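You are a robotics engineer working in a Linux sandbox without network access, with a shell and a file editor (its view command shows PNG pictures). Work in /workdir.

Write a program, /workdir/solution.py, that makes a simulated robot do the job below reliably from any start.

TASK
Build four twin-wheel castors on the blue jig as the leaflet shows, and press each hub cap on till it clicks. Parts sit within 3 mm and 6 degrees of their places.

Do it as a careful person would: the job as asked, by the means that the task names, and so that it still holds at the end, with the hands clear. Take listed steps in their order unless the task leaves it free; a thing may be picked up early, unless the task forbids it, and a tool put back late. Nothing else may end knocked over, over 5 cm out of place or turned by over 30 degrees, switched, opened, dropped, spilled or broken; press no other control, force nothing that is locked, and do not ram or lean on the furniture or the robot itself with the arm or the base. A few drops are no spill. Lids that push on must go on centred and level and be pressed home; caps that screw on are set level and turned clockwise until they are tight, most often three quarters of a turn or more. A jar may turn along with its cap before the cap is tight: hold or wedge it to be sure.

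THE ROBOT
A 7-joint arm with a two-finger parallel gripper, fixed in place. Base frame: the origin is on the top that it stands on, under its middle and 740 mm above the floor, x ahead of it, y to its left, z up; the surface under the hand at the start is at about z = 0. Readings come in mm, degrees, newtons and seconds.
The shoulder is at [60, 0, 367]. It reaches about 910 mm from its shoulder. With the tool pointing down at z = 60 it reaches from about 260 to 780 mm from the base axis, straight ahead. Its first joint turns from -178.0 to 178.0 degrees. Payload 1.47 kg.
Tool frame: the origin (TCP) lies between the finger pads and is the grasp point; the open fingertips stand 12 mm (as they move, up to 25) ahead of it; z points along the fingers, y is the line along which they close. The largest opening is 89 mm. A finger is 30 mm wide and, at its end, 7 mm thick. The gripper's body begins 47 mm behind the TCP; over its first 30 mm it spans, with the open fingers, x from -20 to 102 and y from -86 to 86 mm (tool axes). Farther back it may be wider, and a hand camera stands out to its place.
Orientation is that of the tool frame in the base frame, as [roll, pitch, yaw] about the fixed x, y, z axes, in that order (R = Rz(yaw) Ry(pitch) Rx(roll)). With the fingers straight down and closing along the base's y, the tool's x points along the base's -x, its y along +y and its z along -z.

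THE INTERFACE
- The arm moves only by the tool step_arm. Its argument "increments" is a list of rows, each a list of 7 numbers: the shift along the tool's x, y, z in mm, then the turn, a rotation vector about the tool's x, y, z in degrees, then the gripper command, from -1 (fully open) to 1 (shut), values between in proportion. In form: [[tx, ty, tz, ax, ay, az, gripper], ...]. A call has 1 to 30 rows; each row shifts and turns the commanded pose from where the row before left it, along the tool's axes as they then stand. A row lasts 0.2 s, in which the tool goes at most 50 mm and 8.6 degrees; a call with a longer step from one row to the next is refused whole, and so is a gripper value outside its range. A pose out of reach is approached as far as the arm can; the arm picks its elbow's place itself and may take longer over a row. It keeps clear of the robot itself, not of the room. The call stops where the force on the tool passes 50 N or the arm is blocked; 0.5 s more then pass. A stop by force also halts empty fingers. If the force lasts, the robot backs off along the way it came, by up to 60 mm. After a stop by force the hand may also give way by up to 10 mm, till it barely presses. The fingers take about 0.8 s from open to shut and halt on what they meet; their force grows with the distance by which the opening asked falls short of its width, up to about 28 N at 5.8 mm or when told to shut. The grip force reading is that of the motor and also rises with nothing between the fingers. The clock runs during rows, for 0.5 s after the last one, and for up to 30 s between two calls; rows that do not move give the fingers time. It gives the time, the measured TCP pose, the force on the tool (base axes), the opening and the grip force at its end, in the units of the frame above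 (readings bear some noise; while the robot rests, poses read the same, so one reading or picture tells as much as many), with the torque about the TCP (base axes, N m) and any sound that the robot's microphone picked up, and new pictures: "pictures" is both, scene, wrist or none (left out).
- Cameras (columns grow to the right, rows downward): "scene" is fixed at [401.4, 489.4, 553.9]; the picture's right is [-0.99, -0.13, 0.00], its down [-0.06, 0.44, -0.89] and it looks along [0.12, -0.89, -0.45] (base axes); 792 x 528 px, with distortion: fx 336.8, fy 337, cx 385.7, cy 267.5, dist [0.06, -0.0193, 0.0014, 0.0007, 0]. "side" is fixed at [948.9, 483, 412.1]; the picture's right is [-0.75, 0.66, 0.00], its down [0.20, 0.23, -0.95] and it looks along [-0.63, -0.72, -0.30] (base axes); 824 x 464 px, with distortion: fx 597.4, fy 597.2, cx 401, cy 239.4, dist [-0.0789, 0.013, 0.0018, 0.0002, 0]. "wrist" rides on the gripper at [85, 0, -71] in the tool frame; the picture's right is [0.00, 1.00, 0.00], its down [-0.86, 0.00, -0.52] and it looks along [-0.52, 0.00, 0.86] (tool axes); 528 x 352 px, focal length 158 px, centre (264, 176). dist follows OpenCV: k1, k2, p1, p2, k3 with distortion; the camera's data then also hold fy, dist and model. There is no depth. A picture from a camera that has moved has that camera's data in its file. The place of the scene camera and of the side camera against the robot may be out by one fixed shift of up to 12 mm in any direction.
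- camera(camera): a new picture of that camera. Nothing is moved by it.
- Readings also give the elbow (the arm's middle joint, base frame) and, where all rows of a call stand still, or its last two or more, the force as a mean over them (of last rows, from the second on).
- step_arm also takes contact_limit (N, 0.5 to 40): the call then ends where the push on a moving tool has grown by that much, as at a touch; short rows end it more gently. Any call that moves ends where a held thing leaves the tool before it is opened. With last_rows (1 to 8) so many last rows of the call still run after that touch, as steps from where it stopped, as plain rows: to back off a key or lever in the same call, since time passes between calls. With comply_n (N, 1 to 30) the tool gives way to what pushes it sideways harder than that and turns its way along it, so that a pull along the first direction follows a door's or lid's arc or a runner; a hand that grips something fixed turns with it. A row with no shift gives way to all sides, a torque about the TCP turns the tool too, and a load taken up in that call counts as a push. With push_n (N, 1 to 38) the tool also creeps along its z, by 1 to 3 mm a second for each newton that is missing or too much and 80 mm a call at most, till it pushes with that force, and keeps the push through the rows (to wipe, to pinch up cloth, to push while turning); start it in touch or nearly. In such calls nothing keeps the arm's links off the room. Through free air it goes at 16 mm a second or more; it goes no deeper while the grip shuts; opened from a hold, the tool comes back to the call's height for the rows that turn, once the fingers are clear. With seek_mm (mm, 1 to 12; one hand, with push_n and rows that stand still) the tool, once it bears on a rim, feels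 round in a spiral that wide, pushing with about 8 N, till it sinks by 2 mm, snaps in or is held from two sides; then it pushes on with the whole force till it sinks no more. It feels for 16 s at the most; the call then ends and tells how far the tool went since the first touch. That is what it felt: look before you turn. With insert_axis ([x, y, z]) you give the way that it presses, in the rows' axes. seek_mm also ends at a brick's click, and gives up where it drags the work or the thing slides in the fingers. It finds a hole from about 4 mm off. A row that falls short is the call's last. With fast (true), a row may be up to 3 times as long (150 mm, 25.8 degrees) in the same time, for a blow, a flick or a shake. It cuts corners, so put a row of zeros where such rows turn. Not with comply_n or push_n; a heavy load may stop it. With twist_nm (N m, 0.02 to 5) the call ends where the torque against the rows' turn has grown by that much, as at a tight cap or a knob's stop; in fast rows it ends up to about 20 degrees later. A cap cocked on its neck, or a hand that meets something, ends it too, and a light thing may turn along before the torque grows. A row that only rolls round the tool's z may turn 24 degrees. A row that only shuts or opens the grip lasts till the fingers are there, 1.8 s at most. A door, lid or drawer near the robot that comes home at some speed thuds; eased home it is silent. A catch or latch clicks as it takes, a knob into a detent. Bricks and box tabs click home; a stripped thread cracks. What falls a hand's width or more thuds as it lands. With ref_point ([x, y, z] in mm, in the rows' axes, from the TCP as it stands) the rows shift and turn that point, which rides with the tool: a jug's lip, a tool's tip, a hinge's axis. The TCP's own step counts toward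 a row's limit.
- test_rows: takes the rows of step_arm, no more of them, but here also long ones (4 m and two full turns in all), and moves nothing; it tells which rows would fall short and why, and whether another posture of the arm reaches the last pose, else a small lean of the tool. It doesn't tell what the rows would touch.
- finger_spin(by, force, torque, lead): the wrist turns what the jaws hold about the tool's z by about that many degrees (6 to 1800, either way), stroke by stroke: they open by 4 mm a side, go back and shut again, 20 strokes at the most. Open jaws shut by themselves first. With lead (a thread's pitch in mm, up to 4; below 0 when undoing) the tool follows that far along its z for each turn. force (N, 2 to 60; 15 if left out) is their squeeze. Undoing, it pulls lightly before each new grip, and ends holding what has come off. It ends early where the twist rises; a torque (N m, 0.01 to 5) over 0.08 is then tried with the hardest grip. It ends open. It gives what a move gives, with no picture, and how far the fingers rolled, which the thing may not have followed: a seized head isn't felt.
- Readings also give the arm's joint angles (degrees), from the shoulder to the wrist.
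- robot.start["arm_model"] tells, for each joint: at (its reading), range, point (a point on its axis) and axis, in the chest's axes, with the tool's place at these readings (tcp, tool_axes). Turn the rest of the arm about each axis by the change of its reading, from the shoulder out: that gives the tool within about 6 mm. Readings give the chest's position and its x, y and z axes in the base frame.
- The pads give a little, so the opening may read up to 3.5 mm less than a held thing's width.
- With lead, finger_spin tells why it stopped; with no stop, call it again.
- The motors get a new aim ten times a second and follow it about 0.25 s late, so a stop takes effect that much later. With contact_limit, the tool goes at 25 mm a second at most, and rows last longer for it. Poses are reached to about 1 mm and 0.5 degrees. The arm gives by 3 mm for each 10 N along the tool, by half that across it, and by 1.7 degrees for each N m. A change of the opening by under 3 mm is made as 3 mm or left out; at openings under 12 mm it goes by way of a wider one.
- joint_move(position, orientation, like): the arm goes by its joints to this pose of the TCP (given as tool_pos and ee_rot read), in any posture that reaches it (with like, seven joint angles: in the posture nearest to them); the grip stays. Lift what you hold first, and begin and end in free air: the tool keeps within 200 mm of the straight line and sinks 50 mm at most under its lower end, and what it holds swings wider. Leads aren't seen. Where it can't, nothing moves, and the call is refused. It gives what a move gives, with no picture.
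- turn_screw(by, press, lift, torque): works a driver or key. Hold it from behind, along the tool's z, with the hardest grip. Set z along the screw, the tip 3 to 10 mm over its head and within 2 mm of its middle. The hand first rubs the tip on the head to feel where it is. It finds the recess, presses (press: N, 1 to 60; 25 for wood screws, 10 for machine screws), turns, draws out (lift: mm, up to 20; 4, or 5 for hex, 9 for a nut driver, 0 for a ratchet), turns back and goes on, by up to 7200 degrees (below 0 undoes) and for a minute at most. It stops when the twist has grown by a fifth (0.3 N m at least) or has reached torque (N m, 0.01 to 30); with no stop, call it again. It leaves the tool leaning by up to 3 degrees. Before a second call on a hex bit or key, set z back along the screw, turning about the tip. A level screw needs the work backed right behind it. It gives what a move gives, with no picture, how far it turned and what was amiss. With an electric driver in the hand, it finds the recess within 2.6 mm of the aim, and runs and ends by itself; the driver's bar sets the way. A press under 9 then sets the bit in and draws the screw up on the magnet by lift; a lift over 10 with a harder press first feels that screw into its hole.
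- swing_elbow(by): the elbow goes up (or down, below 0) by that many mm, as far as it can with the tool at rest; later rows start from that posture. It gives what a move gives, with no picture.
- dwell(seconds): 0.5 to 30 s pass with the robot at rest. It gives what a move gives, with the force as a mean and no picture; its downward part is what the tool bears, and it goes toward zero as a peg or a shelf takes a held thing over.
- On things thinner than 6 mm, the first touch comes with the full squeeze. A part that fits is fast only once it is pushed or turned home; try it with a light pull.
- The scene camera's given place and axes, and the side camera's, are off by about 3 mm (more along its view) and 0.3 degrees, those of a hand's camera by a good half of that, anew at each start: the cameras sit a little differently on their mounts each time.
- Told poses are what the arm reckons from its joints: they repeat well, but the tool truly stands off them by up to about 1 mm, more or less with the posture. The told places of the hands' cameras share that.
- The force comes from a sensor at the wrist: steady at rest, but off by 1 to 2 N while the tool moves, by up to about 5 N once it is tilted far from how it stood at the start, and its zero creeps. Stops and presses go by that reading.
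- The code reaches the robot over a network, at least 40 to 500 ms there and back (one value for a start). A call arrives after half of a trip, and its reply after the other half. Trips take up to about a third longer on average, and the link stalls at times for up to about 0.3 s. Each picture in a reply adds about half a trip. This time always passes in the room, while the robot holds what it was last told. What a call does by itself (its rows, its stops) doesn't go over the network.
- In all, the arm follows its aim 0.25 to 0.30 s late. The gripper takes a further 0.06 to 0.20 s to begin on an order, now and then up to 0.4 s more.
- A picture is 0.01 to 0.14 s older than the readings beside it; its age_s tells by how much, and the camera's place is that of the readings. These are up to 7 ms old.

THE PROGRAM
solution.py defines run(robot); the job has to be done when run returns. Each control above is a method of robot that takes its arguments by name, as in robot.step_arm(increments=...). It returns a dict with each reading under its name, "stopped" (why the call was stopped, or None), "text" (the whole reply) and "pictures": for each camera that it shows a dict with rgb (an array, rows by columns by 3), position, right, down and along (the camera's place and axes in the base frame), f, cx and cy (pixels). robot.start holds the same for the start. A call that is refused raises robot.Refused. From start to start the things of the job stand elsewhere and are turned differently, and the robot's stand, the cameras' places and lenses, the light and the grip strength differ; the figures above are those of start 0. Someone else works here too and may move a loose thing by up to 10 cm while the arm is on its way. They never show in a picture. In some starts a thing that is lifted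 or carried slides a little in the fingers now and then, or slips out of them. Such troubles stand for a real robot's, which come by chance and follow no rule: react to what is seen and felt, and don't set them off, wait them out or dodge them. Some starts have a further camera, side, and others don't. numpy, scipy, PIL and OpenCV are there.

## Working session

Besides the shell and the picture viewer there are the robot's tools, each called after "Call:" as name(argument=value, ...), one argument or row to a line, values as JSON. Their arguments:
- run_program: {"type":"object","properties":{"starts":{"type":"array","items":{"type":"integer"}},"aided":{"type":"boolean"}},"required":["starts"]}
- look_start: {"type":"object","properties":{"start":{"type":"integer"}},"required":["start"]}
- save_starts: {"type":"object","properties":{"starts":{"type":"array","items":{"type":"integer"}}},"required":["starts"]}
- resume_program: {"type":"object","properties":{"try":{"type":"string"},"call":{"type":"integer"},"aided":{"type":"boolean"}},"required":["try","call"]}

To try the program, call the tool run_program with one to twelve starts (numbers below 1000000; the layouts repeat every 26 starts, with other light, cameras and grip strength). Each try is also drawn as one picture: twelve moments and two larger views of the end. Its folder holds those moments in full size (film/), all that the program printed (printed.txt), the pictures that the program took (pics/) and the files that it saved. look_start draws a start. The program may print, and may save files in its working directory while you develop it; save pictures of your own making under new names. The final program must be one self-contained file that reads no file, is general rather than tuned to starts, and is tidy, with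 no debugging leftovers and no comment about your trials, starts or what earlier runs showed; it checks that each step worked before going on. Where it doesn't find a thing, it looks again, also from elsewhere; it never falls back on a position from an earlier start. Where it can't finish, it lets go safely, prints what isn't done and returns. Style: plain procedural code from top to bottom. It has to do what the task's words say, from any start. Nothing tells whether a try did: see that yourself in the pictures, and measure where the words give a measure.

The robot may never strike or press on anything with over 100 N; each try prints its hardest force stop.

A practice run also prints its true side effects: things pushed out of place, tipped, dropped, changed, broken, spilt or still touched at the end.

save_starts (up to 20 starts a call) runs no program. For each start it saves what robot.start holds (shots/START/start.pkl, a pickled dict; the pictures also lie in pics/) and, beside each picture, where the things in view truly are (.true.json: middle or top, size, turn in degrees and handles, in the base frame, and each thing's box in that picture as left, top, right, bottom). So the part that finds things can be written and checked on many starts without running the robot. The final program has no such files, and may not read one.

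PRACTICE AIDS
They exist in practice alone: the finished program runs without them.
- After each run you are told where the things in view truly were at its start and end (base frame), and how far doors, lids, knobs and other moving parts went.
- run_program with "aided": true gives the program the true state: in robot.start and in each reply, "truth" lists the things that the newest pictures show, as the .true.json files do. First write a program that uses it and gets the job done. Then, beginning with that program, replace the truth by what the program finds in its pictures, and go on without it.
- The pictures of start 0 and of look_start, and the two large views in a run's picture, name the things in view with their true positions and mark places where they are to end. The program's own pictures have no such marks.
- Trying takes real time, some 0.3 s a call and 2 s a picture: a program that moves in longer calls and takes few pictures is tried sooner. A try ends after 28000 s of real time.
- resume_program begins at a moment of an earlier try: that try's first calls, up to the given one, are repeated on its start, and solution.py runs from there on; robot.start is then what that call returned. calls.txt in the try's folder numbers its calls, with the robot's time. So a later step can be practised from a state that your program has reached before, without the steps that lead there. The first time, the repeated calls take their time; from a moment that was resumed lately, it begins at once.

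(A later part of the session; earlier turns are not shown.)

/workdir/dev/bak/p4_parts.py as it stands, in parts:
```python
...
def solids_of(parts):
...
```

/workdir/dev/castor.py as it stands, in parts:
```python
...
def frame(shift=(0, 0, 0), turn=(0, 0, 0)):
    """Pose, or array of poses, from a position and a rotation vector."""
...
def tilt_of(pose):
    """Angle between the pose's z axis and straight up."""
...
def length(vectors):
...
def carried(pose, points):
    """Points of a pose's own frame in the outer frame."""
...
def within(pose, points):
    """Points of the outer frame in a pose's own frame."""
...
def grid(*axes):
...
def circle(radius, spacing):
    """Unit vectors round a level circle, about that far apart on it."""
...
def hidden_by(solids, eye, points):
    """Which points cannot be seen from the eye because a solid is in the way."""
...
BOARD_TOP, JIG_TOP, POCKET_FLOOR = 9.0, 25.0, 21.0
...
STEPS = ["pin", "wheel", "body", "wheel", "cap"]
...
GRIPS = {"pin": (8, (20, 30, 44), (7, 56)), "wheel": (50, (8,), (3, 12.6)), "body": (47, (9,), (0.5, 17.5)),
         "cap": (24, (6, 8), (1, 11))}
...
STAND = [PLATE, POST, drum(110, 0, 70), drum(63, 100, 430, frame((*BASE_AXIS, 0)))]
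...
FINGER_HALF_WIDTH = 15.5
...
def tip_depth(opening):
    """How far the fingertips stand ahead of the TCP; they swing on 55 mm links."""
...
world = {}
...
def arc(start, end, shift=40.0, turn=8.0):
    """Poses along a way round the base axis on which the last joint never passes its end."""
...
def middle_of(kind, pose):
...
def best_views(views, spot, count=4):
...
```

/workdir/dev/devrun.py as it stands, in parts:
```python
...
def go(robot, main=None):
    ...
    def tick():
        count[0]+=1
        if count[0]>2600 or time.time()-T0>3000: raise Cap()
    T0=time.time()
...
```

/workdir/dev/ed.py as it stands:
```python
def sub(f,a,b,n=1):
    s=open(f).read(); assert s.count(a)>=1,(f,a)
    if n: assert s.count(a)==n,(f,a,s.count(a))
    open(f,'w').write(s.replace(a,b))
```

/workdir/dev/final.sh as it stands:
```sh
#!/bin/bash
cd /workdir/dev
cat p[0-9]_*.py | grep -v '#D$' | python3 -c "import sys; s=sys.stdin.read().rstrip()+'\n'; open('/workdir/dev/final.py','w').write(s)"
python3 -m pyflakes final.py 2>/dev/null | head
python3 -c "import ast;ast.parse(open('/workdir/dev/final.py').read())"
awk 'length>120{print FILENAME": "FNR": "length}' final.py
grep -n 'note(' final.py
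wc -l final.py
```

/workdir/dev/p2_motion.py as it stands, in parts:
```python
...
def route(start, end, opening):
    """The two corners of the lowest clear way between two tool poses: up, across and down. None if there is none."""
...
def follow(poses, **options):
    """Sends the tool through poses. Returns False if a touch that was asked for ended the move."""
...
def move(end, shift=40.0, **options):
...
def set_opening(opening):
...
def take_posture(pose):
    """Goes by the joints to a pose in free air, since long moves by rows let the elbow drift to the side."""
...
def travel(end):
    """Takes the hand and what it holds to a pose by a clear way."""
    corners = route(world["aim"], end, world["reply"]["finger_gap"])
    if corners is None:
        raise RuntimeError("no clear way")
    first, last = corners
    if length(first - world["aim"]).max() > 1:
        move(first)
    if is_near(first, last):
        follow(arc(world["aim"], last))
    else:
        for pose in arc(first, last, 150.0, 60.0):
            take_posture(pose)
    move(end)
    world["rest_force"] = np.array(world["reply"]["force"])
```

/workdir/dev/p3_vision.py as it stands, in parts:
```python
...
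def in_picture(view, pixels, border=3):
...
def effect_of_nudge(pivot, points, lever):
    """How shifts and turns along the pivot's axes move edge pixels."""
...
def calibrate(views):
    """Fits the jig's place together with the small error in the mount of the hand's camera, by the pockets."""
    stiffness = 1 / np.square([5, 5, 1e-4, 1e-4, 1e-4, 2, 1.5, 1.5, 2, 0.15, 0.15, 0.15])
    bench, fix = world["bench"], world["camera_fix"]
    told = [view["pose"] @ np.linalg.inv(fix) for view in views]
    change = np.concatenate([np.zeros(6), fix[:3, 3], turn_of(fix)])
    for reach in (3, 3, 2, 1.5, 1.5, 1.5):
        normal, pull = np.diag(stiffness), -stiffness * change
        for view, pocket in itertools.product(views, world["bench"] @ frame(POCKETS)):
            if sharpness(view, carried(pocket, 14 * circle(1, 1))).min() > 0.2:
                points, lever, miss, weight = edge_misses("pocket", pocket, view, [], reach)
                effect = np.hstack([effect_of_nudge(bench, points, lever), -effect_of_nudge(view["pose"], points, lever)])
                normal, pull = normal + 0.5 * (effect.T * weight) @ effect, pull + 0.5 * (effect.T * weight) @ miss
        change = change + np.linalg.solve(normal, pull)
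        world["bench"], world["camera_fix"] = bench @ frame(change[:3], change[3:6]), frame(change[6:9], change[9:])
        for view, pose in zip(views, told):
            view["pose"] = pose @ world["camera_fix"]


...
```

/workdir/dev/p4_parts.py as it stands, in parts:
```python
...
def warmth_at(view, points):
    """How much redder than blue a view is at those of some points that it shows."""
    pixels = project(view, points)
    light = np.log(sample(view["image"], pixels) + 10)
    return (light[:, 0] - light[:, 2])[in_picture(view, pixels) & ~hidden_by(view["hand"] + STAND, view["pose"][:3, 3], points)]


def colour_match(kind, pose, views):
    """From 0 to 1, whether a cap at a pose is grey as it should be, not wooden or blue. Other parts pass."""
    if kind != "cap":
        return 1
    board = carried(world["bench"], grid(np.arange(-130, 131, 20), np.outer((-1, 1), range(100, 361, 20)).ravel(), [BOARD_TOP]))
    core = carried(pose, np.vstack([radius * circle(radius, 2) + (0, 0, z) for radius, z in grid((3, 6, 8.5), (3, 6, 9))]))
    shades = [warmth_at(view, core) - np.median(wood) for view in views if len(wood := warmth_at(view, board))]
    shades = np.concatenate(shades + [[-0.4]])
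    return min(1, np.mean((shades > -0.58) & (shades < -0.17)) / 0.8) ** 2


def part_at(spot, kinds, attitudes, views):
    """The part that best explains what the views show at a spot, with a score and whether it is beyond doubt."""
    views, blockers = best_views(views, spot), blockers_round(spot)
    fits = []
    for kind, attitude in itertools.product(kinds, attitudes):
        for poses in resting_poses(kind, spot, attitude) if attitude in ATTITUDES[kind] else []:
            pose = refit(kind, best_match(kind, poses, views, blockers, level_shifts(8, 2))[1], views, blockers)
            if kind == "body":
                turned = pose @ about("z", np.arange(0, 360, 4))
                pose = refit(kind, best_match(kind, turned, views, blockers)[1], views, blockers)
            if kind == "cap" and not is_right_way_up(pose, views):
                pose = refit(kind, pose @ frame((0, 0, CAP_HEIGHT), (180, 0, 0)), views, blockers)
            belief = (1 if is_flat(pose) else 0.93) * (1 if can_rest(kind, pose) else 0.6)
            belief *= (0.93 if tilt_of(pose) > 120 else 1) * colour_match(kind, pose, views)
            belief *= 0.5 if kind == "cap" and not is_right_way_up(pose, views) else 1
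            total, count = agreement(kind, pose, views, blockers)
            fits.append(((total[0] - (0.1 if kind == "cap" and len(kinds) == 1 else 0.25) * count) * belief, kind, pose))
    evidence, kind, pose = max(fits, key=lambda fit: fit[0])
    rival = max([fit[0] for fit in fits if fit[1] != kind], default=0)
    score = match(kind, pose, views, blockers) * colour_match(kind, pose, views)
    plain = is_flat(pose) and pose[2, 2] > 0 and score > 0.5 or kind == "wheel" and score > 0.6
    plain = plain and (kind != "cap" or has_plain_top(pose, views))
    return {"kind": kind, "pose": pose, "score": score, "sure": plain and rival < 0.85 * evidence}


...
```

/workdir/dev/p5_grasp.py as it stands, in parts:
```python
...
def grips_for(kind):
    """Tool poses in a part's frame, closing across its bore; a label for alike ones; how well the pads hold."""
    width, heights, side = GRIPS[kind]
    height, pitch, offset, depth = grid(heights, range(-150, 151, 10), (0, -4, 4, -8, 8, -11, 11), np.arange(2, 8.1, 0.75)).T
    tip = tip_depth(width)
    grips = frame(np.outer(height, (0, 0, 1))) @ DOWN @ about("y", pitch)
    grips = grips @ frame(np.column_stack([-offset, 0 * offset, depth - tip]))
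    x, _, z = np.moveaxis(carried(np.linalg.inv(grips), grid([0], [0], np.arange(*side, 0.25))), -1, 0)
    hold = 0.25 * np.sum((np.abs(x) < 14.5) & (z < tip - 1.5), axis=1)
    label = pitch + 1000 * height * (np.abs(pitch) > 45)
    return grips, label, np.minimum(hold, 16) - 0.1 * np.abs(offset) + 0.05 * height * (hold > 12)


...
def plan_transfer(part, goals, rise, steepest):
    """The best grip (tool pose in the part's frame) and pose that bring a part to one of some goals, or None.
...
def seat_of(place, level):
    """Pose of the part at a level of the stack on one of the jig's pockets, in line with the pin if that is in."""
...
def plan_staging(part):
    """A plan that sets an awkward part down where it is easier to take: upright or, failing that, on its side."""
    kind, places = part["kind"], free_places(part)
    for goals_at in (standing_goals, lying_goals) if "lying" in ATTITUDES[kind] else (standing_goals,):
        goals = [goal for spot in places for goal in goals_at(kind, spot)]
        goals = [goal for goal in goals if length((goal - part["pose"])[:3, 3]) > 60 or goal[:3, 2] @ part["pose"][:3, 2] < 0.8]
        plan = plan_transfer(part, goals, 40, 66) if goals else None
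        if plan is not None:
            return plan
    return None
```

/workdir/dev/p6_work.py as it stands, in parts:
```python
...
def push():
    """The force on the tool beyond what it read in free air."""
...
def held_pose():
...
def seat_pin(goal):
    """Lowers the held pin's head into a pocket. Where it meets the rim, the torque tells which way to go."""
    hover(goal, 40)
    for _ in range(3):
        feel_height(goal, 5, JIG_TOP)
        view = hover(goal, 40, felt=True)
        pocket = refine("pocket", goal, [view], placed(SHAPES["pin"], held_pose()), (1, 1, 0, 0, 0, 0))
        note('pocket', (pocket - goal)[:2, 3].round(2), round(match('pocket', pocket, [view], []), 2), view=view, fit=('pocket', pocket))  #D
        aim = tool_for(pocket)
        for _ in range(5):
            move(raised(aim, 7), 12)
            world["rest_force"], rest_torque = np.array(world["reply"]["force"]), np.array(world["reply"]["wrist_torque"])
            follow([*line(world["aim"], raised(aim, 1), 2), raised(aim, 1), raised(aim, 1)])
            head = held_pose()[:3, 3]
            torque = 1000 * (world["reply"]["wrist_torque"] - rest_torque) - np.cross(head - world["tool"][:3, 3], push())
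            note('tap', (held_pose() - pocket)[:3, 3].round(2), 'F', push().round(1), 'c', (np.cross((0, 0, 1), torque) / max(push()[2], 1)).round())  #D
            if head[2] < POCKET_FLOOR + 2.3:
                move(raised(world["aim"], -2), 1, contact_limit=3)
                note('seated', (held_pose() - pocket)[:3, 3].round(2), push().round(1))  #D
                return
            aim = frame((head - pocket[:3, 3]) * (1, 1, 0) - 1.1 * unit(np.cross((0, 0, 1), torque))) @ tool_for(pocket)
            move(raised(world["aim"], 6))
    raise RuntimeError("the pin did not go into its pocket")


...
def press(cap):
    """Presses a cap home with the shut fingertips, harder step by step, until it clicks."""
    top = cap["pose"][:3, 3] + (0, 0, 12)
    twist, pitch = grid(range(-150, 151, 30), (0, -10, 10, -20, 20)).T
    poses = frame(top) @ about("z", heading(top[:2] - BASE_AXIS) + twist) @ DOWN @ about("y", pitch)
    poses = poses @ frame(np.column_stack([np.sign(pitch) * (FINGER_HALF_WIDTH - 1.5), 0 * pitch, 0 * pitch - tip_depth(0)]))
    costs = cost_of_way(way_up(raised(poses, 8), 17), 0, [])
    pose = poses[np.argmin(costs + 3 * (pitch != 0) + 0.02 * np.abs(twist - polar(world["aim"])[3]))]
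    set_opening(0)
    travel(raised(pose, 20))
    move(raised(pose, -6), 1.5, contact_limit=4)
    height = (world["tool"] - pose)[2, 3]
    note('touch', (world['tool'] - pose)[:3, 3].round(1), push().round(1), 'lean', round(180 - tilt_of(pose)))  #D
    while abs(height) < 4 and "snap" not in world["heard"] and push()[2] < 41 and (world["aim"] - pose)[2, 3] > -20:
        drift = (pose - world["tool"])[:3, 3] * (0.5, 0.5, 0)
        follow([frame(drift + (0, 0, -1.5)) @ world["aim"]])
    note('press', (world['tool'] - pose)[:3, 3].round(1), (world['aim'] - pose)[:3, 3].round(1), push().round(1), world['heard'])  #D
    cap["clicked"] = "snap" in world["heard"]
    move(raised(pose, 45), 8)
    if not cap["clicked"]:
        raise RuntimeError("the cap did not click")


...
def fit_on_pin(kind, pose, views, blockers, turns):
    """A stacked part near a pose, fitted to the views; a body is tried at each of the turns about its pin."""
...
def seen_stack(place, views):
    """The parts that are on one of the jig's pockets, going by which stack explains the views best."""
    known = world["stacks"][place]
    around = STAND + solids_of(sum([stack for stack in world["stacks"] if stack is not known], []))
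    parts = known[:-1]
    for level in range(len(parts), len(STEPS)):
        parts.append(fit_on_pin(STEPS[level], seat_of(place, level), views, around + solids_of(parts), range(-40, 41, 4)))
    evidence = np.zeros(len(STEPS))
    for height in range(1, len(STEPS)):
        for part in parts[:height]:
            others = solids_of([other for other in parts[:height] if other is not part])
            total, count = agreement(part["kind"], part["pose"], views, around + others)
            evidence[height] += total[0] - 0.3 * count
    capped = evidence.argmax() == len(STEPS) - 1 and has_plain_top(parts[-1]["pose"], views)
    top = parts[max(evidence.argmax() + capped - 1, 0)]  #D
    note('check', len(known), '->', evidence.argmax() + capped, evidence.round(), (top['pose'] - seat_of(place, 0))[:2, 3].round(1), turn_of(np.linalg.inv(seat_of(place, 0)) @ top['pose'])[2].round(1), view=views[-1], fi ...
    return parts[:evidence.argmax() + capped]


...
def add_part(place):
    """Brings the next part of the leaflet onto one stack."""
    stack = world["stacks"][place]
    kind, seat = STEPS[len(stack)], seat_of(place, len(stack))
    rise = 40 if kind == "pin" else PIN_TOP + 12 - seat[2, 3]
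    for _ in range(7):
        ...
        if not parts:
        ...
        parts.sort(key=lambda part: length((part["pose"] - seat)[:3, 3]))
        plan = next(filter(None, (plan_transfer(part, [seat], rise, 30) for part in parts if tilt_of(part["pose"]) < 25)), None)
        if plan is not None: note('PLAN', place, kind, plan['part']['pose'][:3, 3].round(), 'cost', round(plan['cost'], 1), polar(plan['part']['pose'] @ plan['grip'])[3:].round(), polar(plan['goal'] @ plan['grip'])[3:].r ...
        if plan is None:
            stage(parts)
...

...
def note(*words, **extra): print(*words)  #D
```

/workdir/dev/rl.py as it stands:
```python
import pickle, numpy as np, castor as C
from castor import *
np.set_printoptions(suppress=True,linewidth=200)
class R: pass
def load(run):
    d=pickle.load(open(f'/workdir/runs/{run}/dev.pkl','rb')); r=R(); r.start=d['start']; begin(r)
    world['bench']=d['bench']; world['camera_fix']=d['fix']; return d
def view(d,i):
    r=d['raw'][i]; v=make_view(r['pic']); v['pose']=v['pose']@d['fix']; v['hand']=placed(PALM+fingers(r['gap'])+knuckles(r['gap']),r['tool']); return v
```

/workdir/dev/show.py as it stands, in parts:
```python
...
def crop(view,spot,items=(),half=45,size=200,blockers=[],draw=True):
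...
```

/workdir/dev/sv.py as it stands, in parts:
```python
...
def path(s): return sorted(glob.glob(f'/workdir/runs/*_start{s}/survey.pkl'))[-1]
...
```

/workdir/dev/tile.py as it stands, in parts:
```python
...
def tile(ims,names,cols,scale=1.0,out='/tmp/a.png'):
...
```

```bash
cd /workdir/dev; cat > /tmp/e.py <<'EOF'
import sys; sys.path.insert(0,'/workdir/dev')
from ed import sub
sub('p3_vision.py','''                effect = np.hstack([effect_of_nudge(bench, points, lever), -effect_of_nudge(view["pose"], points, lever)])
''','''                of_jig, of_camera = (effect_of_nudge(pivot, points, lever) for pivot in (bench, view["pose"]))
                effect = np.hstack([of_jig, -of_camera])
''')
sub('p4_parts.py','''    return (light[:, 0] - light[:, 2])[in_picture(view, pixels) & ~hidden_by(view["hand"] + STAND, view["pose"][:3, 3], points)]
''','''    shown = in_picture(view, pixels) & ~hidden_by(view["hand"] + STAND, view["pose"][:3, 3], points)
    return light[shown, 0] - light[shown, 2]
''')
sub('p4_parts.py','''    board = carried(world["bench"], grid(np.arange(-130, 131, 20), np.outer((-1, 1), range(100, 361, 20)).ravel(), [BOARD_TOP]))
    core = carried(pose, np.vstack([radius * circle(radius, 2) + (0, 0, z) for radius, z in grid((3, 6, 8.5), (3, 6, 9))]))
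''','''    beside_jig = np.outer((-1, 1), range(100, 361, 20)).ravel()
    board = carried(world["bench"], grid(range(-130, 131, 20), beside_jig, [BOARD_TOP]))
    rings = [radius * circle(radius, 2) + (0, 0, z) for radius, z in grid((3, 6, 8.5), (3, 6, 9))]
    core = carried(pose, np.vstack(rings))
''')
sub('p4_parts.py','''            fits.append(((total[0] - (0.1 if kind == "cap" and len(kinds) == 1 else 0.25) * count) * belief, kind, pose))
''','''            chance = 0.1 if list(kinds) == ["cap"] else 0.25
            fits.append(((total[0] - chance * count) * belief, kind, pose))
''')
sub('p5_grasp.py','''    height, pitch, offset, depth = grid(heights, range(-150, 151, 10), (0, -4, 4, -8, 8, -11, 11), np.arange(2, 8.1, 0.75)).T
''','''    offsets, depths = (0, -4, 4, -8, 8, -11, 11), np.arange(2, 8.1, 0.75)
    height, pitch, offset, depth = grid(heights, range(-150, 151, 10), offsets, depths).T
''')
sub('p5_grasp.py','''        goals = [goal for spot in places for goal in goals_at(kind, spot)]
        goals = [goal for goal in goals if length((goal - part["pose"])[:3, 3]) > 60 or goal[:3, 2] @ part["pose"][:3, 2] < 0.8]
''','''        goals = [goal for spot in places for goal in goals_at(kind, spot)
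                 if length((goal - part["pose"])[:3, 3]) > 60 or goal[:3, 2] @ part["pose"][:3, 2] < 0.8]
''')
sub('p6_work.py','''            world["rest_force"], rest_torque = np.array(world["reply"]["force"]), np.array(world["reply"]["wrist_torque"])
''','''            world["rest_force"] = np.array(world["reply"]["force"])
            rest_torque = np.array(world["reply"]["wrist_torque"])
''')
sub('p6_work.py','''            torque = 1000 * (world["reply"]["wrist_torque"] - rest_torque) - np.cross(head - world["tool"][:3, 3], push())
''','''            torque = 1000 * (world["reply"]["wrist_torque"] - rest_torque)
            torque -= np.cross(head - world["tool"][:3, 3], push())
''')
sub('p6_work.py','''    poses = poses @ frame(np.column_stack([np.sign(pitch) * (FINGER_HALF_WIDTH - 1.5), 0 * pitch, 0 * pitch - tip_depth(0)]))
''','''    poses = poses @ frame(np.outer(np.sign(pitch), (FINGER_HALF_WIDTH - 1.5, 0, 0)) - (0, 0, tip_depth(0)))
''')
sub('p6_work.py','''        parts.append(fit_on_pin(STEPS[level], seat_of(place, level), views, around + solids_of(parts), range(-40, 41, 4)))
''','''        blockers = around + solids_of(parts)
        parts.append(fit_on_pin(STEPS[level], seat_of(place, level), views, blockers, range(-40, 41, 4)))
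''')
sub('p6_work.py','''        plan = next(filter(None, (plan_transfer(part, [seat], rise, 30) for part in parts if tilt_of(part["pose"]) < 25)), None)
''','''        upright = [part for part in parts if tilt_of(part["pose"]) < 25]
        plan = next(filter(None, (plan_transfer(part, [seat], rise, 30) for part in upright)), None)
''')
EOF
python3 /tmp/e.py; ./mk.sh; ./final.sh; cat > stress.py <<'EOF'
import sys, numpy as np
sys.path.insert(0,'/workdir/dev')
import devrun, castor as C
def main(robot):
    rng=np.random.default_rng(int(abs(sum(robot.start['joint angles']))*1000+robot.start['pictures']['wrist']['rgb'].sum())%2**31)
    due={lv*4+int(rng.integers(4)) for lv in range(5)}
    travel=C.travel
    def bad(end):
        n=len(sum(C.world['stacks'],[]))
        if C.world['held'] is not None and n in due and C.length((end-C.world['aim'])[:3,3])>30:
            due.discard(n)
            c=C.route(C.world['aim'],end,C.world['reply']['finger_gap'])
            if c is not None:
                first,last=c; way=C.arc(first,last,20.0,8.0); k=int(len(way)*rng.uniform(0.4,1.0))
                k=max(0,min(k,len(way)-2)); C.move(first)
                for pose in C.arc(first,way[k],150.0,60.0): C.take_posture(pose)
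                kind=C.world['held']['kind']; C.world['opening']=C.GRIPS[kind][0]+20
                C.follow([way[k]]+list(way[k:k+4]))
                C.note('DROPPED',kind,C.within(C.world['bench'],C.held_pose()[:3,3]).round())
                C.world['held']=None; C.set_opening(0)
                raise RuntimeError('test drop '+kind)
        travel(end)
    C.travel=bad
    C.run(robot)
def run(robot): devrun.go(robot,main)
EOF
cp stress.py ../solution.py; sed -i 's/count\[0\]>2600 or time.time()-T0>3000/count[0]>3500 or time.time()-T0>4000/' devrun.py
```

```text
1566 final.py
```

Call:
run_program(
  starts=[29,37,38,42],
  aided=true,
)

```text
start 29: the program ran to its end; ended at 2105 s after 1496 calls; force stops 0; side effects: none; picture: runs/027_start29/film.png
truly, at the start (base frame, mm): axle pin middle [144.0, 501.0, 39.0], turned -24.0 degrees; orange wheel middle [166.0, 313.0, 17.0], turned 150.0 degrees; orange wheel middle [276.0, 325.0, 17.0], turned -36.0 degrees; castor body middle [362.0, 324.0, 18.0], turned -90.0 degrees; axle pin middle [185.0, -155.0, 39.0], turned -90.0 degrees; orange wheel middle [191.0, 29.0, 17.0], turned -144.0 degrees; orange wheel middle [265.0, 15.0, 17.0], turned -90.0 degrees; castor body middle [362.0, 14.0, 18.0], turned -90.0 degrees; axle pin middle [245.0, 522.0, 39.0], turned -145.0 degrees; orange wheel middle [135.0, 430.0, 15.0], turned -7.0 degrees; orange wheel middle [234.0, 449.0, 17.0], turned 145.0 degrees; castor body middle [334.0, 421.0, 18.0], turned -171.0 degrees; axle pin middle [245.0, -155.0, 39.0], turned -90.0 degrees; orange wheel middle [185.0, -67.0, 17.0], turned -90.0 degrees; orange wheel middle [265.0, -67.0, 17.0], turned -90.0 degrees; castor body middle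 [362.0, -74.0, 18.0], turned -90.0 degrees
truly, at the end (base frame, mm): axle pin middle [234.0, 216.0, 51.0], turned -55.0 degrees; orange wheel middle [326.0, 217.0, 34.0], turned 120.0 degrees; orange wheel middle [234.0, 216.0, 33.0], turned -36.0 degrees; castor body middle [264.0, 302.0, 18.0], turned 34.0 degrees; axle pin middle [325.0, 125.0, 51.0], turned -16.0 degrees; orange wheel middle [235.0, 124.0, 33.0], turned -131.0 degrees; orange wheel middle [325.0, 125.0, 33.0], turned 55.0 degrees; castor body middle [219.0, 125.0, 50.0], turned 90.0 degrees; axle pin middle [326.0, 217.0, 51.0], turned -176.0 degrees; orange wheel middle [135.0, 430.0, 15.0], turned -7.0 degrees; orange wheel middle [234.0, 449.0, 17.0], turned 145.0 degrees; castor body middle [218.0, 217.0, 50.0], turned 91.0 degrees; axle pin middle [234.0, 124.0, 51.0], turned -25.0 degrees; orange wheel middle [185.0, -67.0, 17.0], turned -90.0 degrees; orange wheel middle [265.0, -67.0, 17.0], turned -90.0 degrees; castor body middle [341.0, 124.0, 50.0], turned -90.0 degrees
Setback: test drop pin.
Setback: test drop wheel.
Setback: test drop body.
Setback: no body can be reached.
Setback: no body can be reached.
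Setback: no body can be reached.
Setback: no body can be reached.
Setback: no body can be reached.
Not done: castor 1 lacks wheel, cap.
Not done: castor 2 lacks wheel, cap.
Not done: castor 3 lacks wheel, cap.
Not done: castor 4 lacks body, wheel, cap.
Not done: the last check of the stems' directions.
stacks [3, 3, 3, 2] cpu 402 views 265 calls 1231

start 37: the program ran to its end; ended at 2242 s after 1468 calls; force stops 0; side effects: none; picture: runs/027_start37/film.png
truly, at the start (base frame, mm): axle pin middle [544.0, 328.0, 39.0], turned 126.0 degrees; orange wheel middle [478.0, 259.0, 17.0], turned 88.0 degrees; orange wheel middle [559.0, 184.0, 17.0], turned -135.0 degrees; castor body middle [627.0, 115.0, 18.0], turned -135.0 degrees; axle pin middle [163.0, -99.0, 39.0], turned -135.0 degrees; orange wheel middle [283.0, 21.0, 17.0], turned -135.0 degrees; orange wheel middle [345.0, -28.0, 17.0], turned 156.0 degrees; castor body middle [407.0, -104.0, 18.0], turned -135.0 degrees; axle pin middle [655.0, 381.0, 39.0], turned -93.0 degrees; orange wheel middle [577.0, 400.0, 13.0], turned -108.0 degrees; orange wheel middle [619.0, 314.0, 17.0], turned 98.0 degrees; castor body middle [659.0, 208.0, 18.0], turned -78.0 degrees; axle pin middle [205.0, -141.0, 39.0], turned -135.0 degrees; orange wheel middle [225.0, -37.0, 17.0], turned -135.0 degrees; orange wheel middle [281.0, -93.0, 17.0], turned -135.0 degrees; castor body middle [327.0, -147.0, 18.0], turned 125.0 degrees
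truly, at the end (base frame, mm): axle pin middle [515.0, 204.0, 17.0], turned 138.0 degrees; orange wheel middle [478.0, 259.0, 17.0], turned 88.0 degrees; orange wheel middle [559.0, 184.0, 17.0], turned -135.0 degrees; castor body middle [627.0, 115.0, 18.0], turned -135.0 degrees; axle pin middle [460.0, -1.0, 51.0], turned -135.0 degrees; orange wheel middle [283.0, 21.0, 17.0], turned -135.0 degrees; orange wheel middle [345.0, -28.0, 17.0], turned 156.0 degrees; castor body middle [407.0, -104.0, 18.0], turned -135.0 degrees; axle pin middle [461.0, 129.0, 51.0], turned -107.0 degrees; orange wheel middle [577.0, 400.0, 13.0], turned -108.0 degrees; orange wheel middle [619.0, 314.0, 17.0], turned 98.0 degrees; castor body middle [659.0, 208.0, 18.0], turned -78.0 degrees; axle pin middle [394.0, 64.0, 51.0], turned -75.0 degrees; orange wheel middle [225.0, -37.0, 17.0], turned -135.0 degrees; orange wheel middle [281.0, -93.0, 17.0], turned -135.0 degrees; castor body middle [327.0, -147.0, 18.0], turned 125.0 degrees
Setback: test drop pin.
Setback: no pin can be reached.
Setback: a place cannot be looked at.
Setback: no pin was found.
Setback: a place cannot be looked at.
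Setback: a place cannot be looked at.
Not done: castor 1 lacks wheel, body, wheel, cap.
Not done: castor 2 lacks wheel, body, wheel, cap.
Not done: castor 3 lacks wheel, body, wheel, cap.
Not done: castor 4 lacks pin, wheel, body, wheel, cap.
Not done: the last check of the stems' directions.
stacks [1, 1, 1, 0] cpu 481 views 281 calls 1187

start 38: the program ran to its end; ended at 3271 s after 1989 calls; force stops 0; side effects: none; picture: runs/027_start38/film.png
truly, at the start (base frame, mm): axle pin middle [84.0, 449.0, 8.0], turned -81.0 degrees; orange wheel middle [65.0, 353.0, 8.0], turned -167.0 degrees; orange wheel middle [265.0, 325.0, 17.0], turned -90.0 degrees; castor body middle [362.0, 324.0, 18.0], turned -90.0 degrees; axle pin middle [185.0, -155.0, 39.0], turned -90.0 degrees; orange wheel middle [185.0, 15.0, 17.0], turned -90.0 degrees; orange wheel middle [265.0, 15.0, 17.0], turned -90.0 degrees; castor body middle [360.0, 10.0, 18.0], turned 168.0 degrees; axle pin middle [245.0, 495.0, 39.0], turned -90.0 degrees; orange wheel middle [221.0, 430.0, 17.0], turned 109.0 degrees; orange wheel middle [125.0, 541.0, 13.0], turned -171.0 degrees; castor body middle [317.0, 419.0, 18.0], turned -108.0 degrees; axle pin middle [245.0, -155.0, 39.0], turned -90.0 degrees; orange wheel middle [185.0, -67.0, 17.0], turned -90.0 degrees; orange wheel middle [265.0, -67.0, 17.0], turned -90.0 degrees; castor body middle [362.0, -74.0, 18.0], turned -90.0 degrees
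truly, at the end (base frame, mm): axle pin middle [326.0, 216.0, 51.0], turned -112.0 degrees; orange wheel middle [234.0, 216.0, 66.0], turned 50.0 degrees; orange wheel middle [235.0, 216.0, 33.0], turned -106.0 degrees; castor body middle [219.0, 217.0, 50.0], turned 90.0 degrees; axle pin middle [326.0, 125.0, 51.0], turned -18.0 degrees; orange wheel middle [325.0, 125.0, 33.0], turned -107.0 degrees; orange wheel middle [235.0, 125.0, 33.0], turned -60.0 degrees; castor body middle [219.0, 125.0, 50.0], turned 90.0 degrees; axle pin middle [235.0, 216.0, 51.0], turned -121.0 degrees; orange wheel middle [326.0, 217.0, 33.0], turned 57.0 degrees; orange wheel middle [326.0, 216.0, 66.0], turned 29.0 degrees; castor body middle [342.0, 215.0, 50.0], turned -91.0 degrees; axle pin middle [235.0, 125.0, 51.0], turned -14.0 degrees; orange wheel middle [326.0, 125.0, 66.0], turned -60.0 degrees; orange wheel middle [234.0, 125.0, 66.0], turned -60.0 degrees; castor body middle [342.0, 124.0, 50.0], turned -92.0 degrees
Setback: test drop pin.
Setback: the fingers did not close on the wheel.
Setback: test drop wheel.
Setback: test drop body.
Setback: test drop wheel.
Setback: test drop cap.
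Setback: no cap can be reached.
Setback: no cap can be reached.
Setback: no cap can be reached.
Setback: no cap can be reached.
           ~~~~~~~~~~~~~~~~^^^^^^^^^^^^^^^^^^^^^^^^^^^^^^^^^^^^^^^^^^^^^^^^^^^^^^^^^^
                                like=postures(pose[None])[0][0].tolist()))
                                ^^^^^^^^^^^^^^^^^^^^^^^^^^^^^^^^^^^^^^^^^
  File "/workdir/dev/devrun.py", line 23, in joint_move
    tick()
    ~~~~^^
  File "/workdir/dev/devrun.py", line 11, in tick
    if count[0]>3500 or time.time()-T0>4000: raise Cap()
                                             ^^^^^^^^^^^
devrun.go.<locals>.Cap

stacks [5, 5, 5, 4] cpu 370 views 340 calls 1650

start 42: the program ran to its end; ended at 2469 s after 1708 calls; force stops 0; side effects: none; picture: runs/027_start42/film.png
truly, at the start (base frame, mm): axle pin middle [707.0, -316.0, 39.0], turned 75.0 degrees; orange wheel middle [513.0, -10.0, 8.0], turned 20.0 degrees; orange wheel middle [525.0, -265.0, 17.0], turned 180.0 degrees; castor body middle [524.0, -362.0, 18.0], turned -180.0 degrees; axle pin middle [45.0, -185.0, 39.0], turned 180.0 degrees; orange wheel middle [268.0, -125.0, 13.0], turned 47.0 degrees; orange wheel middle [215.0, -265.0, 17.0], turned 180.0 degrees; castor body middle [220.0, -363.0, 18.0], turned 124.0 degrees; axle pin middle [605.0, -210.0, 39.0], turned -39.0 degrees; orange wheel middle [731.0, -125.0, 13.0], turned -59.0 degrees; orange wheel middle [670.0, -231.0, 17.0], turned -102.0 degrees; castor body middle [612.0, -362.0, 18.0], turned -180.0 degrees; axle pin middle [45.0, -245.0, 39.0], turned 180.0 degrees; orange wheel middle [133.0, -185.0, 17.0], turned 180.0 degrees; orange wheel middle [133.0, -265.0, 17.0], turned 180.0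 degrees; castor body middle [126.0, -362.0, 18.0], turned -180.0 degrees
truly, at the end (base frame, mm): axle pin middle [417.0, -327.0, 51.0], turned 62.0 degrees; orange wheel middle [417.0, -235.0, 66.0], turned -70.0 degrees; orange wheel middle [417.0, -235.0, 33.0], turned -165.0 degrees; castor body middle [417.0, -219.0, 50.0], turned 1.0 degrees; axle pin middle [325.0, -327.0, 51.0], turned -134.0 degrees; orange wheel middle [417.0, -327.0, 33.0], turned 89.0 degrees; orange wheel middle [324.0, -234.0, 33.0], turned -165.0 degrees; castor body middle [326.0, -218.0, 50.0], turned -1.0 degrees; axle pin middle [417.0, -235.0, 51.0], turned -54.0 degrees; orange wheel middle [417.0, -326.0, 66.0], turned -60.0 degrees; orange wheel middle [325.0, -327.0, 66.0], turned 152.0 degrees; castor body middle [416.0, -343.0, 50.0], turned -179.0 degrees; axle pin middle [325.0, -234.0, 51.0], turned -130.0 degrees; orange wheel middle [325.0, -234.0, 66.0], turned -180.0 degrees; orange wheel middle [325.0, -327.0, 33.0], turned -149.0 degrees; castor body middle [325.0, -343.0, 50.0], turned -179.0 degrees
Setback: test drop pin.
Setback: test drop wheel.
Setback: test drop body.
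Setback: test drop wheel.
Setback: test drop cap.
Setback: no cap can be reached.
Setback: no cap can be reached.
Setback: no cap can be reached.
Setback: no cap can be reached.
Not done: castor 4 lacks cap.
Not done: the last check of the stems' directions.
stacks [5, 5, 5, 4] cpu 360 views 282 calls 1426
```

```bash
cd /workdir/runs; for s in 29 37 38 42; do echo == $s; grep -E "DROPPED|TROUBLE|STOCK|STAGE|insp" 027_start$s/log.txt | cut -c1-140 | awk '{k=$3$4$5$6; if(c[k]++<3)print}' | tail -14; done; cd ../dev; cat > t_stuck.py <<'EOF'
from rl import *
import sys,show,tile
ims=[];names=[]
for run,kind in (('027_start29','body'),('027_start37','pin'),('027_start38','cap'),('027_start42','cap')):
    d=load(run); n,loose=[s for s in d['stocks'] if any(p['kind']==kind for p in s[1])][-1]
    p=[p for p in loose if p['kind']==kind][0]; spot=middle_of(kind,p['pose'])
    print(run,within(d['bench'],spot).round(),tilt_of(p['pose']).round(),round(p['score'],2))
    vs=best_views([view(d,i) for i in range(n-25,n)],spot,3)
    for v in vs: ims.append(show.crop(v,spot,[(kind,p['pose'])],half=90,size=330)); names.append(run)
    ims+= [ims[-1]*0]*(3-len(vs)); names+=['']*(3-len(vs))
tile.tile(ims,names,3)
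EOF
python3 t_stuck.py
```

```text
== 29
1121.3 v132 insp body 0.74 -> body 0.72 tilt 180.0 [-25. 144.  18.]
1141.8 v135 insp cap 0.55 -> cap 0.56 tilt 31.0 [-116.  376.   11.]
1206.9 v141 TROUBLE RuntimeError('no body can be reached') 
1398.1 v168 insp body 0.72 -> body 0.72 tilt 180.0 [-25. 144.  18.]
1418.6 v171 insp cap 0.51 -> cap 0.59 tilt 34.0 [-116.  376.   12.]
1418.6 v171 TROUBLE RuntimeError('no body can be reached') 
1609.6 v198 insp body 0.72 -> body 0.75 tilt 180.0 [-25. 144.  18.]
1632.0 v201 insp cap 0.65 -> cap 0.59 tilt 0.0 [  14. -360.   15.]
1656.7 v204 insp cap 0.48 -> cap 0.59 tilt 34.0 [-116.  376.   12.]
1656.7 v204 TROUBLE RuntimeError('no body can be reached') 
1859.2 v231 insp body 0.74 -> body 0.71 tilt 180.0 [-25. 144.  18.]
1880.0 v234 insp cap 0.54 -> cap 0.58 tilt 33.0 [-116.  377.   12.]
2079.2 v261 insp body 0.7 -> body 0.72 tilt 180.0 [-25. 144.  18.]
2099.8 v264 insp cap 0.53 -> cap 0.53 tilt 35.0 [-116.  376.   12.]
== 37
1228.8 v149 insp pin 0.21 -> pin 0.17 tilt 99.0 [69. 87. 33.]
1383.7 v170 insp pin 0.22 -> pin 0.16 tilt 99.0 [   4. -125.   17.]
1406.7 v173 insp pin 0.21 -> pin 0.2 tilt 99.0 [  97. -161.   17.]
1406.7 v173 STOCK lacking [1, 0, 0, 0] fix [-1.2 -1.   1.5]
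1406.7 v173 TROUBLE RuntimeError('no pin was found') 
1621.3 v200 insp pin 0.28 -> pin 0.17 tilt 99.0 [71. 87. 33.]
1645.0 v203 insp pin 0.27 -> pin 0.14 tilt 99.0 [107. 369.  17.]
1692.8 v209 insp pin 0.22 -> pin 0.23 tilt 99.0 [ 62. -95.  27.]
1715.8 v212 insp pin 0.22 -> pin 0.11 tilt 99.0 [-354. -165.    8.]
1822.5 v227 insp pin 0.39 -> cap 0.08 tilt 94.0 [-435. -223.   12.]
1822.5 v227 TROUBLE RuntimeError('a place cannot be looked at') 
2035.6 v254 insp pin 0.27 -> pin 0.15 tilt 99.0 [ 97. 376.  17.]
2086.5 v260 insp pin 0.24 -> pin 0.18 tilt 99.0 [  21. -119.   32.]
2220.0 v280 TROUBLE RuntimeError('a place cannot be looked at') 
== 38
2066.3 v209 insp cap 0.51 -> cap 0.64 tilt 35.0 [ 32. 376.  11.]
2344.2 v232 DROPPED cap [ 17. 145.  80.]
2346.1 v232 TROUBLE RuntimeError('test drop cap') 
2537.3 v256 insp cap 0.73 -> cap 0.69 tilt 180.0 [ 66. 175.  15.]
2561.7 v259 insp cap 0.54 -> cap 0.63 tilt 37.0 [ 32. 376.  12.]
2638.3 v263 STAGE cap [310. 543.   7.] 37 cost 24.9 [25.  1. -3.] [ 79. 550.   6.] 30 [  2.   0. -10.]
2692.5 v267 insp cap 0 -> cap 0.62 tilt 0.0 [-204.  382.    6.]
2757.8 v271 TROUBLE RuntimeError('no cap can be reached') 
2892.4 v289 insp cap 0.74 -> cap 0.69 tilt 180.0 [ 66. 175.  15.]
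2892.4 v289 TROUBLE RuntimeError('no cap can be reached') 
3028.9 v307 insp cap 0.73 -> cap 0.68 tilt 180.0 [ 66. 175.  15.]
3028.9 v307 TROUBLE RuntimeError('no cap can be reached') 
3170.4 v325 insp cap 0.71 -> cap 0.67 tilt 180.0 [ 65. 175.  15.]
    r=ts(*a); stocks.append((len(raw),[dict(p) for p in C.world['loose']])); note('STOCK lacking',[C.lacking(k) for k in C.GRIPS],'fix',C.wo
== 42
1146.5 v129 insp cap 0.5 -> cap 0.63 tilt 44.0 [ 146. -325.   12.]
1447.8 v157 DROPPED wheel [ 35.  34. 115.]
1449.8 v157 TROUBLE RuntimeError('test drop wheel') 
1658.2 v184 insp cap 0.54 -> cap 0.62 tilt 43.0 [ 146. -325.   12.]
1959.0 v208 STAGE cap [  46. -420.    8.] 43 cost 30.2 [-0.  0. 13.] [  51. -319.   15.] 30 [ 2. -0. -0.]
1981.8 v209 DROPPED cap [  40. -320.   55.]
1983.5 v209 TROUBLE RuntimeError('test drop cap') 
2099.6 v227 insp cap 0.73 -> cap 0.66 tilt 180.0 [  23. -286.   15.]
2099.6 v227 TROUBLE RuntimeError('no cap can be reached') 
2223.0 v245 insp cap 0.73 -> cap 0.63 tilt 180.0 [  23. -286.   15.]
2223.0 v245 TROUBLE RuntimeError('no cap can be reached') 
2345.6 v263 insp cap 0.68 -> cap 0.66 tilt 180.0 [  23. -286.   15.]
2345.6 v263 TROUBLE RuntimeError('no cap can be reached') 
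2464.1 v281 insp cap 0.73 -> cap 0.67 tilt 180.0 [  23. -286.   15.]
027_start29 [-25. 144.  18.] 180.0 0.72
027_start37 [ -95. -326.   39.] 0.0 0.61
027_start38 [ 65. 175.  15.] 180.0 0.67
027_start42 [  23. -286.   15.] 180.0 0.67
```

View /tmp/a.png

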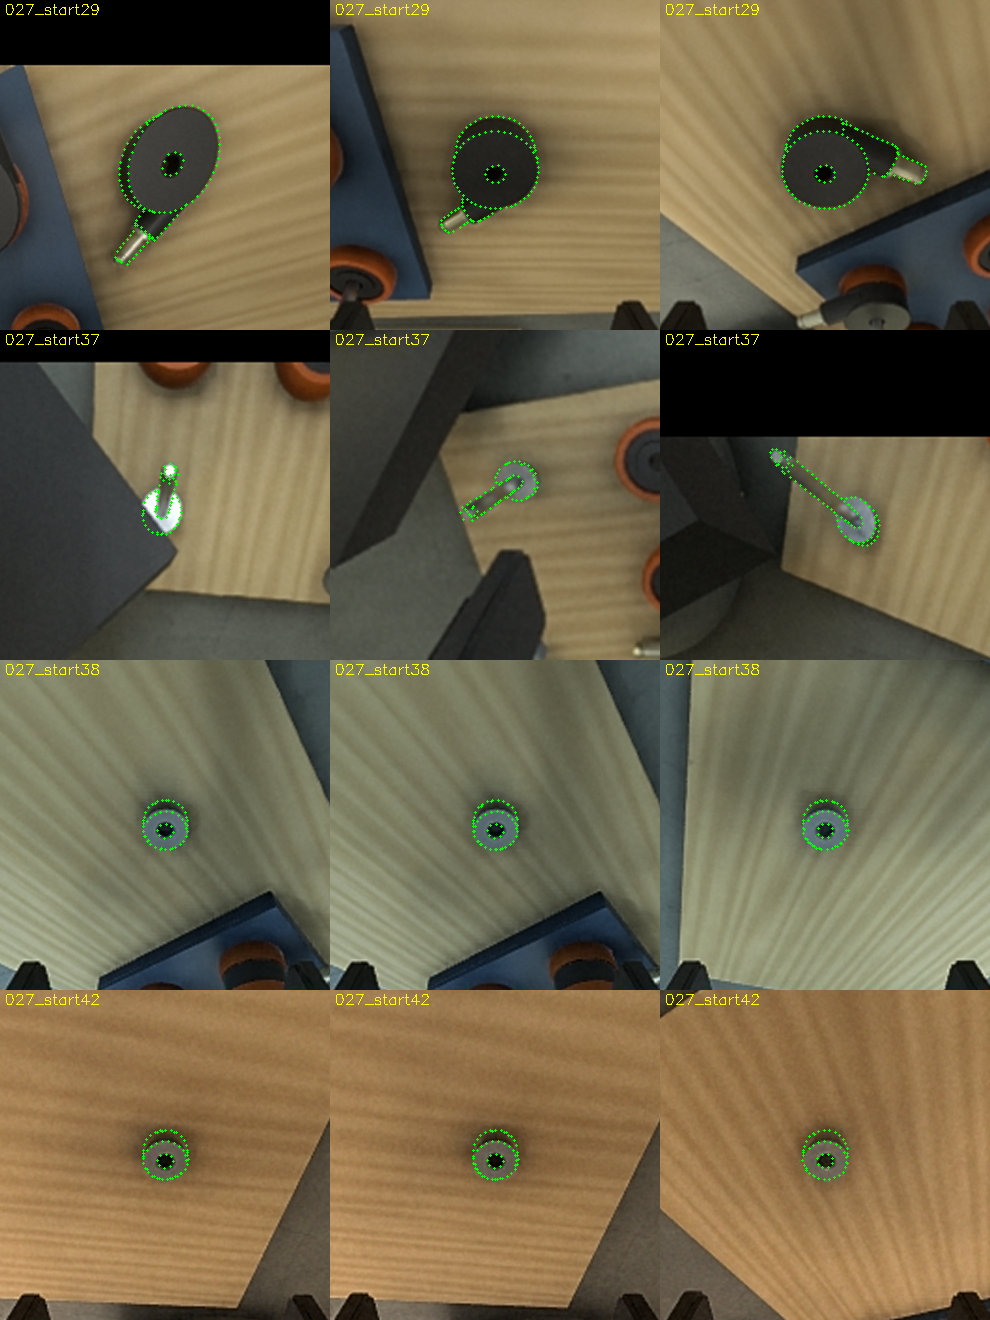

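```bash
cd /workdir/dev; grep -E "DROPPED|TROUBLE|STOCK|STAGE|insp|PLAN" ../runs/027_start37/log.txt | cut -c1-140 | head -24; cat > t_stuck2.py <<'EOF'
from rl import *
import sys,show,tile
d=load('027_start37'); spot=np.array([515,204,17.])
for n,loose in d['stocks']: print(n,[(within(d['bench'],middle_of('pin',p['pose'])).round().tolist(),round(tilt_of(p['pose'])),round(p['score'],2)) for p in loose if p['kind']=='pin'])
vs=best_views([view(d,i) for i in range(20,180)],spot,4)
tile.tile([show.crop(v,spot,[],half=110,size=330) for v in vs],range(4),4)
EOF
python3 t_stuck2.py
```

```text
  88.2 v14 STOCK lacking [0, 0, 0, 0] fix [-1.2 -1.   1.5]
  88.2 v14 PLAN 0 pin [ 205. -140.    9.] cost 20.4 [-1.  0. 10.] [ 4. -1. 10.] -45
 172.0 v18 PLAN 1 pin [544. 329.   9.] cost 13.4 [-4. -0. -0.] [-3.  0. -0.] 30
 196.7 v19 DROPPED pin [-46.  45.  61.]
 199.2 v19 TROUBLE RuntimeError('test drop pin') 
 405.9 v46 insp pin 0.25 -> pin 0.46 tilt 99.0 [-58. 139.  17.]
 405.9 v46 STOCK lacking [0, 0, 0, 0] fix [-1.2 -1.   1.5]
 405.9 v46 PLAN 1 pin [656. 383.   9.] cost 13.4 [-3.  0. -0.] [-3.  0. -0.] 30
 452.5 v50 PLAN 2 pin [163. -98.   9.] cost 29.8 [ 42. -13.  15.] [ 0. -0. 20.] 0
 503.1 v54 TROUBLE RuntimeError('no pin can be reached') 
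 710.0 v81 insp pin 0.28 -> pin 0.14 tilt 99.0 [ 96. 376.  17.]
 734.7 v84 insp pin 0.27 -> pin 0.18 tilt 99.0 [ 18. 375.  17.]
 760.8 v87 insp pin 0.25 -> pin 0.23 tilt 99.0 [ 141. -343.   17.]
 782.5 v90 insp pin 0.25 -> pin 0.17 tilt 99.0 [  95. -147.   17.]
 802.7 v93 insp pin 0.23 -> pin 0.09 tilt 99.0 [-353. -163.    8.]
 826.3 v96 insp pin 0.23 -> pin 0.18 tilt 99.0 [  21. -119.   32.]
 881.3 v107 TROUBLE RuntimeError('a place cannot be looked at') 
1113.4 v134 insp pin 0.26 -> pin 0.11 tilt 99.0 [103. 369.  17.]
1137.2 v137 insp pin 0.24 -> pin 0.14 tilt 99.0 [  -1. -130.   17.]
1160.9 v140 insp pin 0.24 -> pin 0.24 tilt 99.0 [ 141. -344.   17.]
1182.8 v143 insp pin 0.23 -> pin 0.18 tilt 99.0 [ 104. -153.   17.]
1206.0 v146 insp pin 0.23 -> pin 0.18 tilt 99.0 [ 62. -92.  22.]
1228.8 v149 insp pin 0.21 -> pin 0.17 tilt 99.0 [69. 87. 33.]
1334.5 v164 insp pin 0.25 -> pin 0.2 tilt 99.0 [ 63. -90.  33.]
15 [([-36.0, -326.0, 39.0], 0, np.float64(0.66)), ([-96.0, -326.0, 39.0], 0, np.float64(0.63)), ([-127.0, 247.0, 39.0], 0, np.float64(0.58)), ([-85.0, 363.0, 39.0], 0, np.float64(0.57))]
47 [([-95.0, -326.0, 39.0], 0, np.float64(0.61)), ([-85.0, 363.0, 39.0], 0, np.float64(0.56)), ([-58.0, 139.0, 17.0], 99, np.float64(0.46))]
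174 []
```

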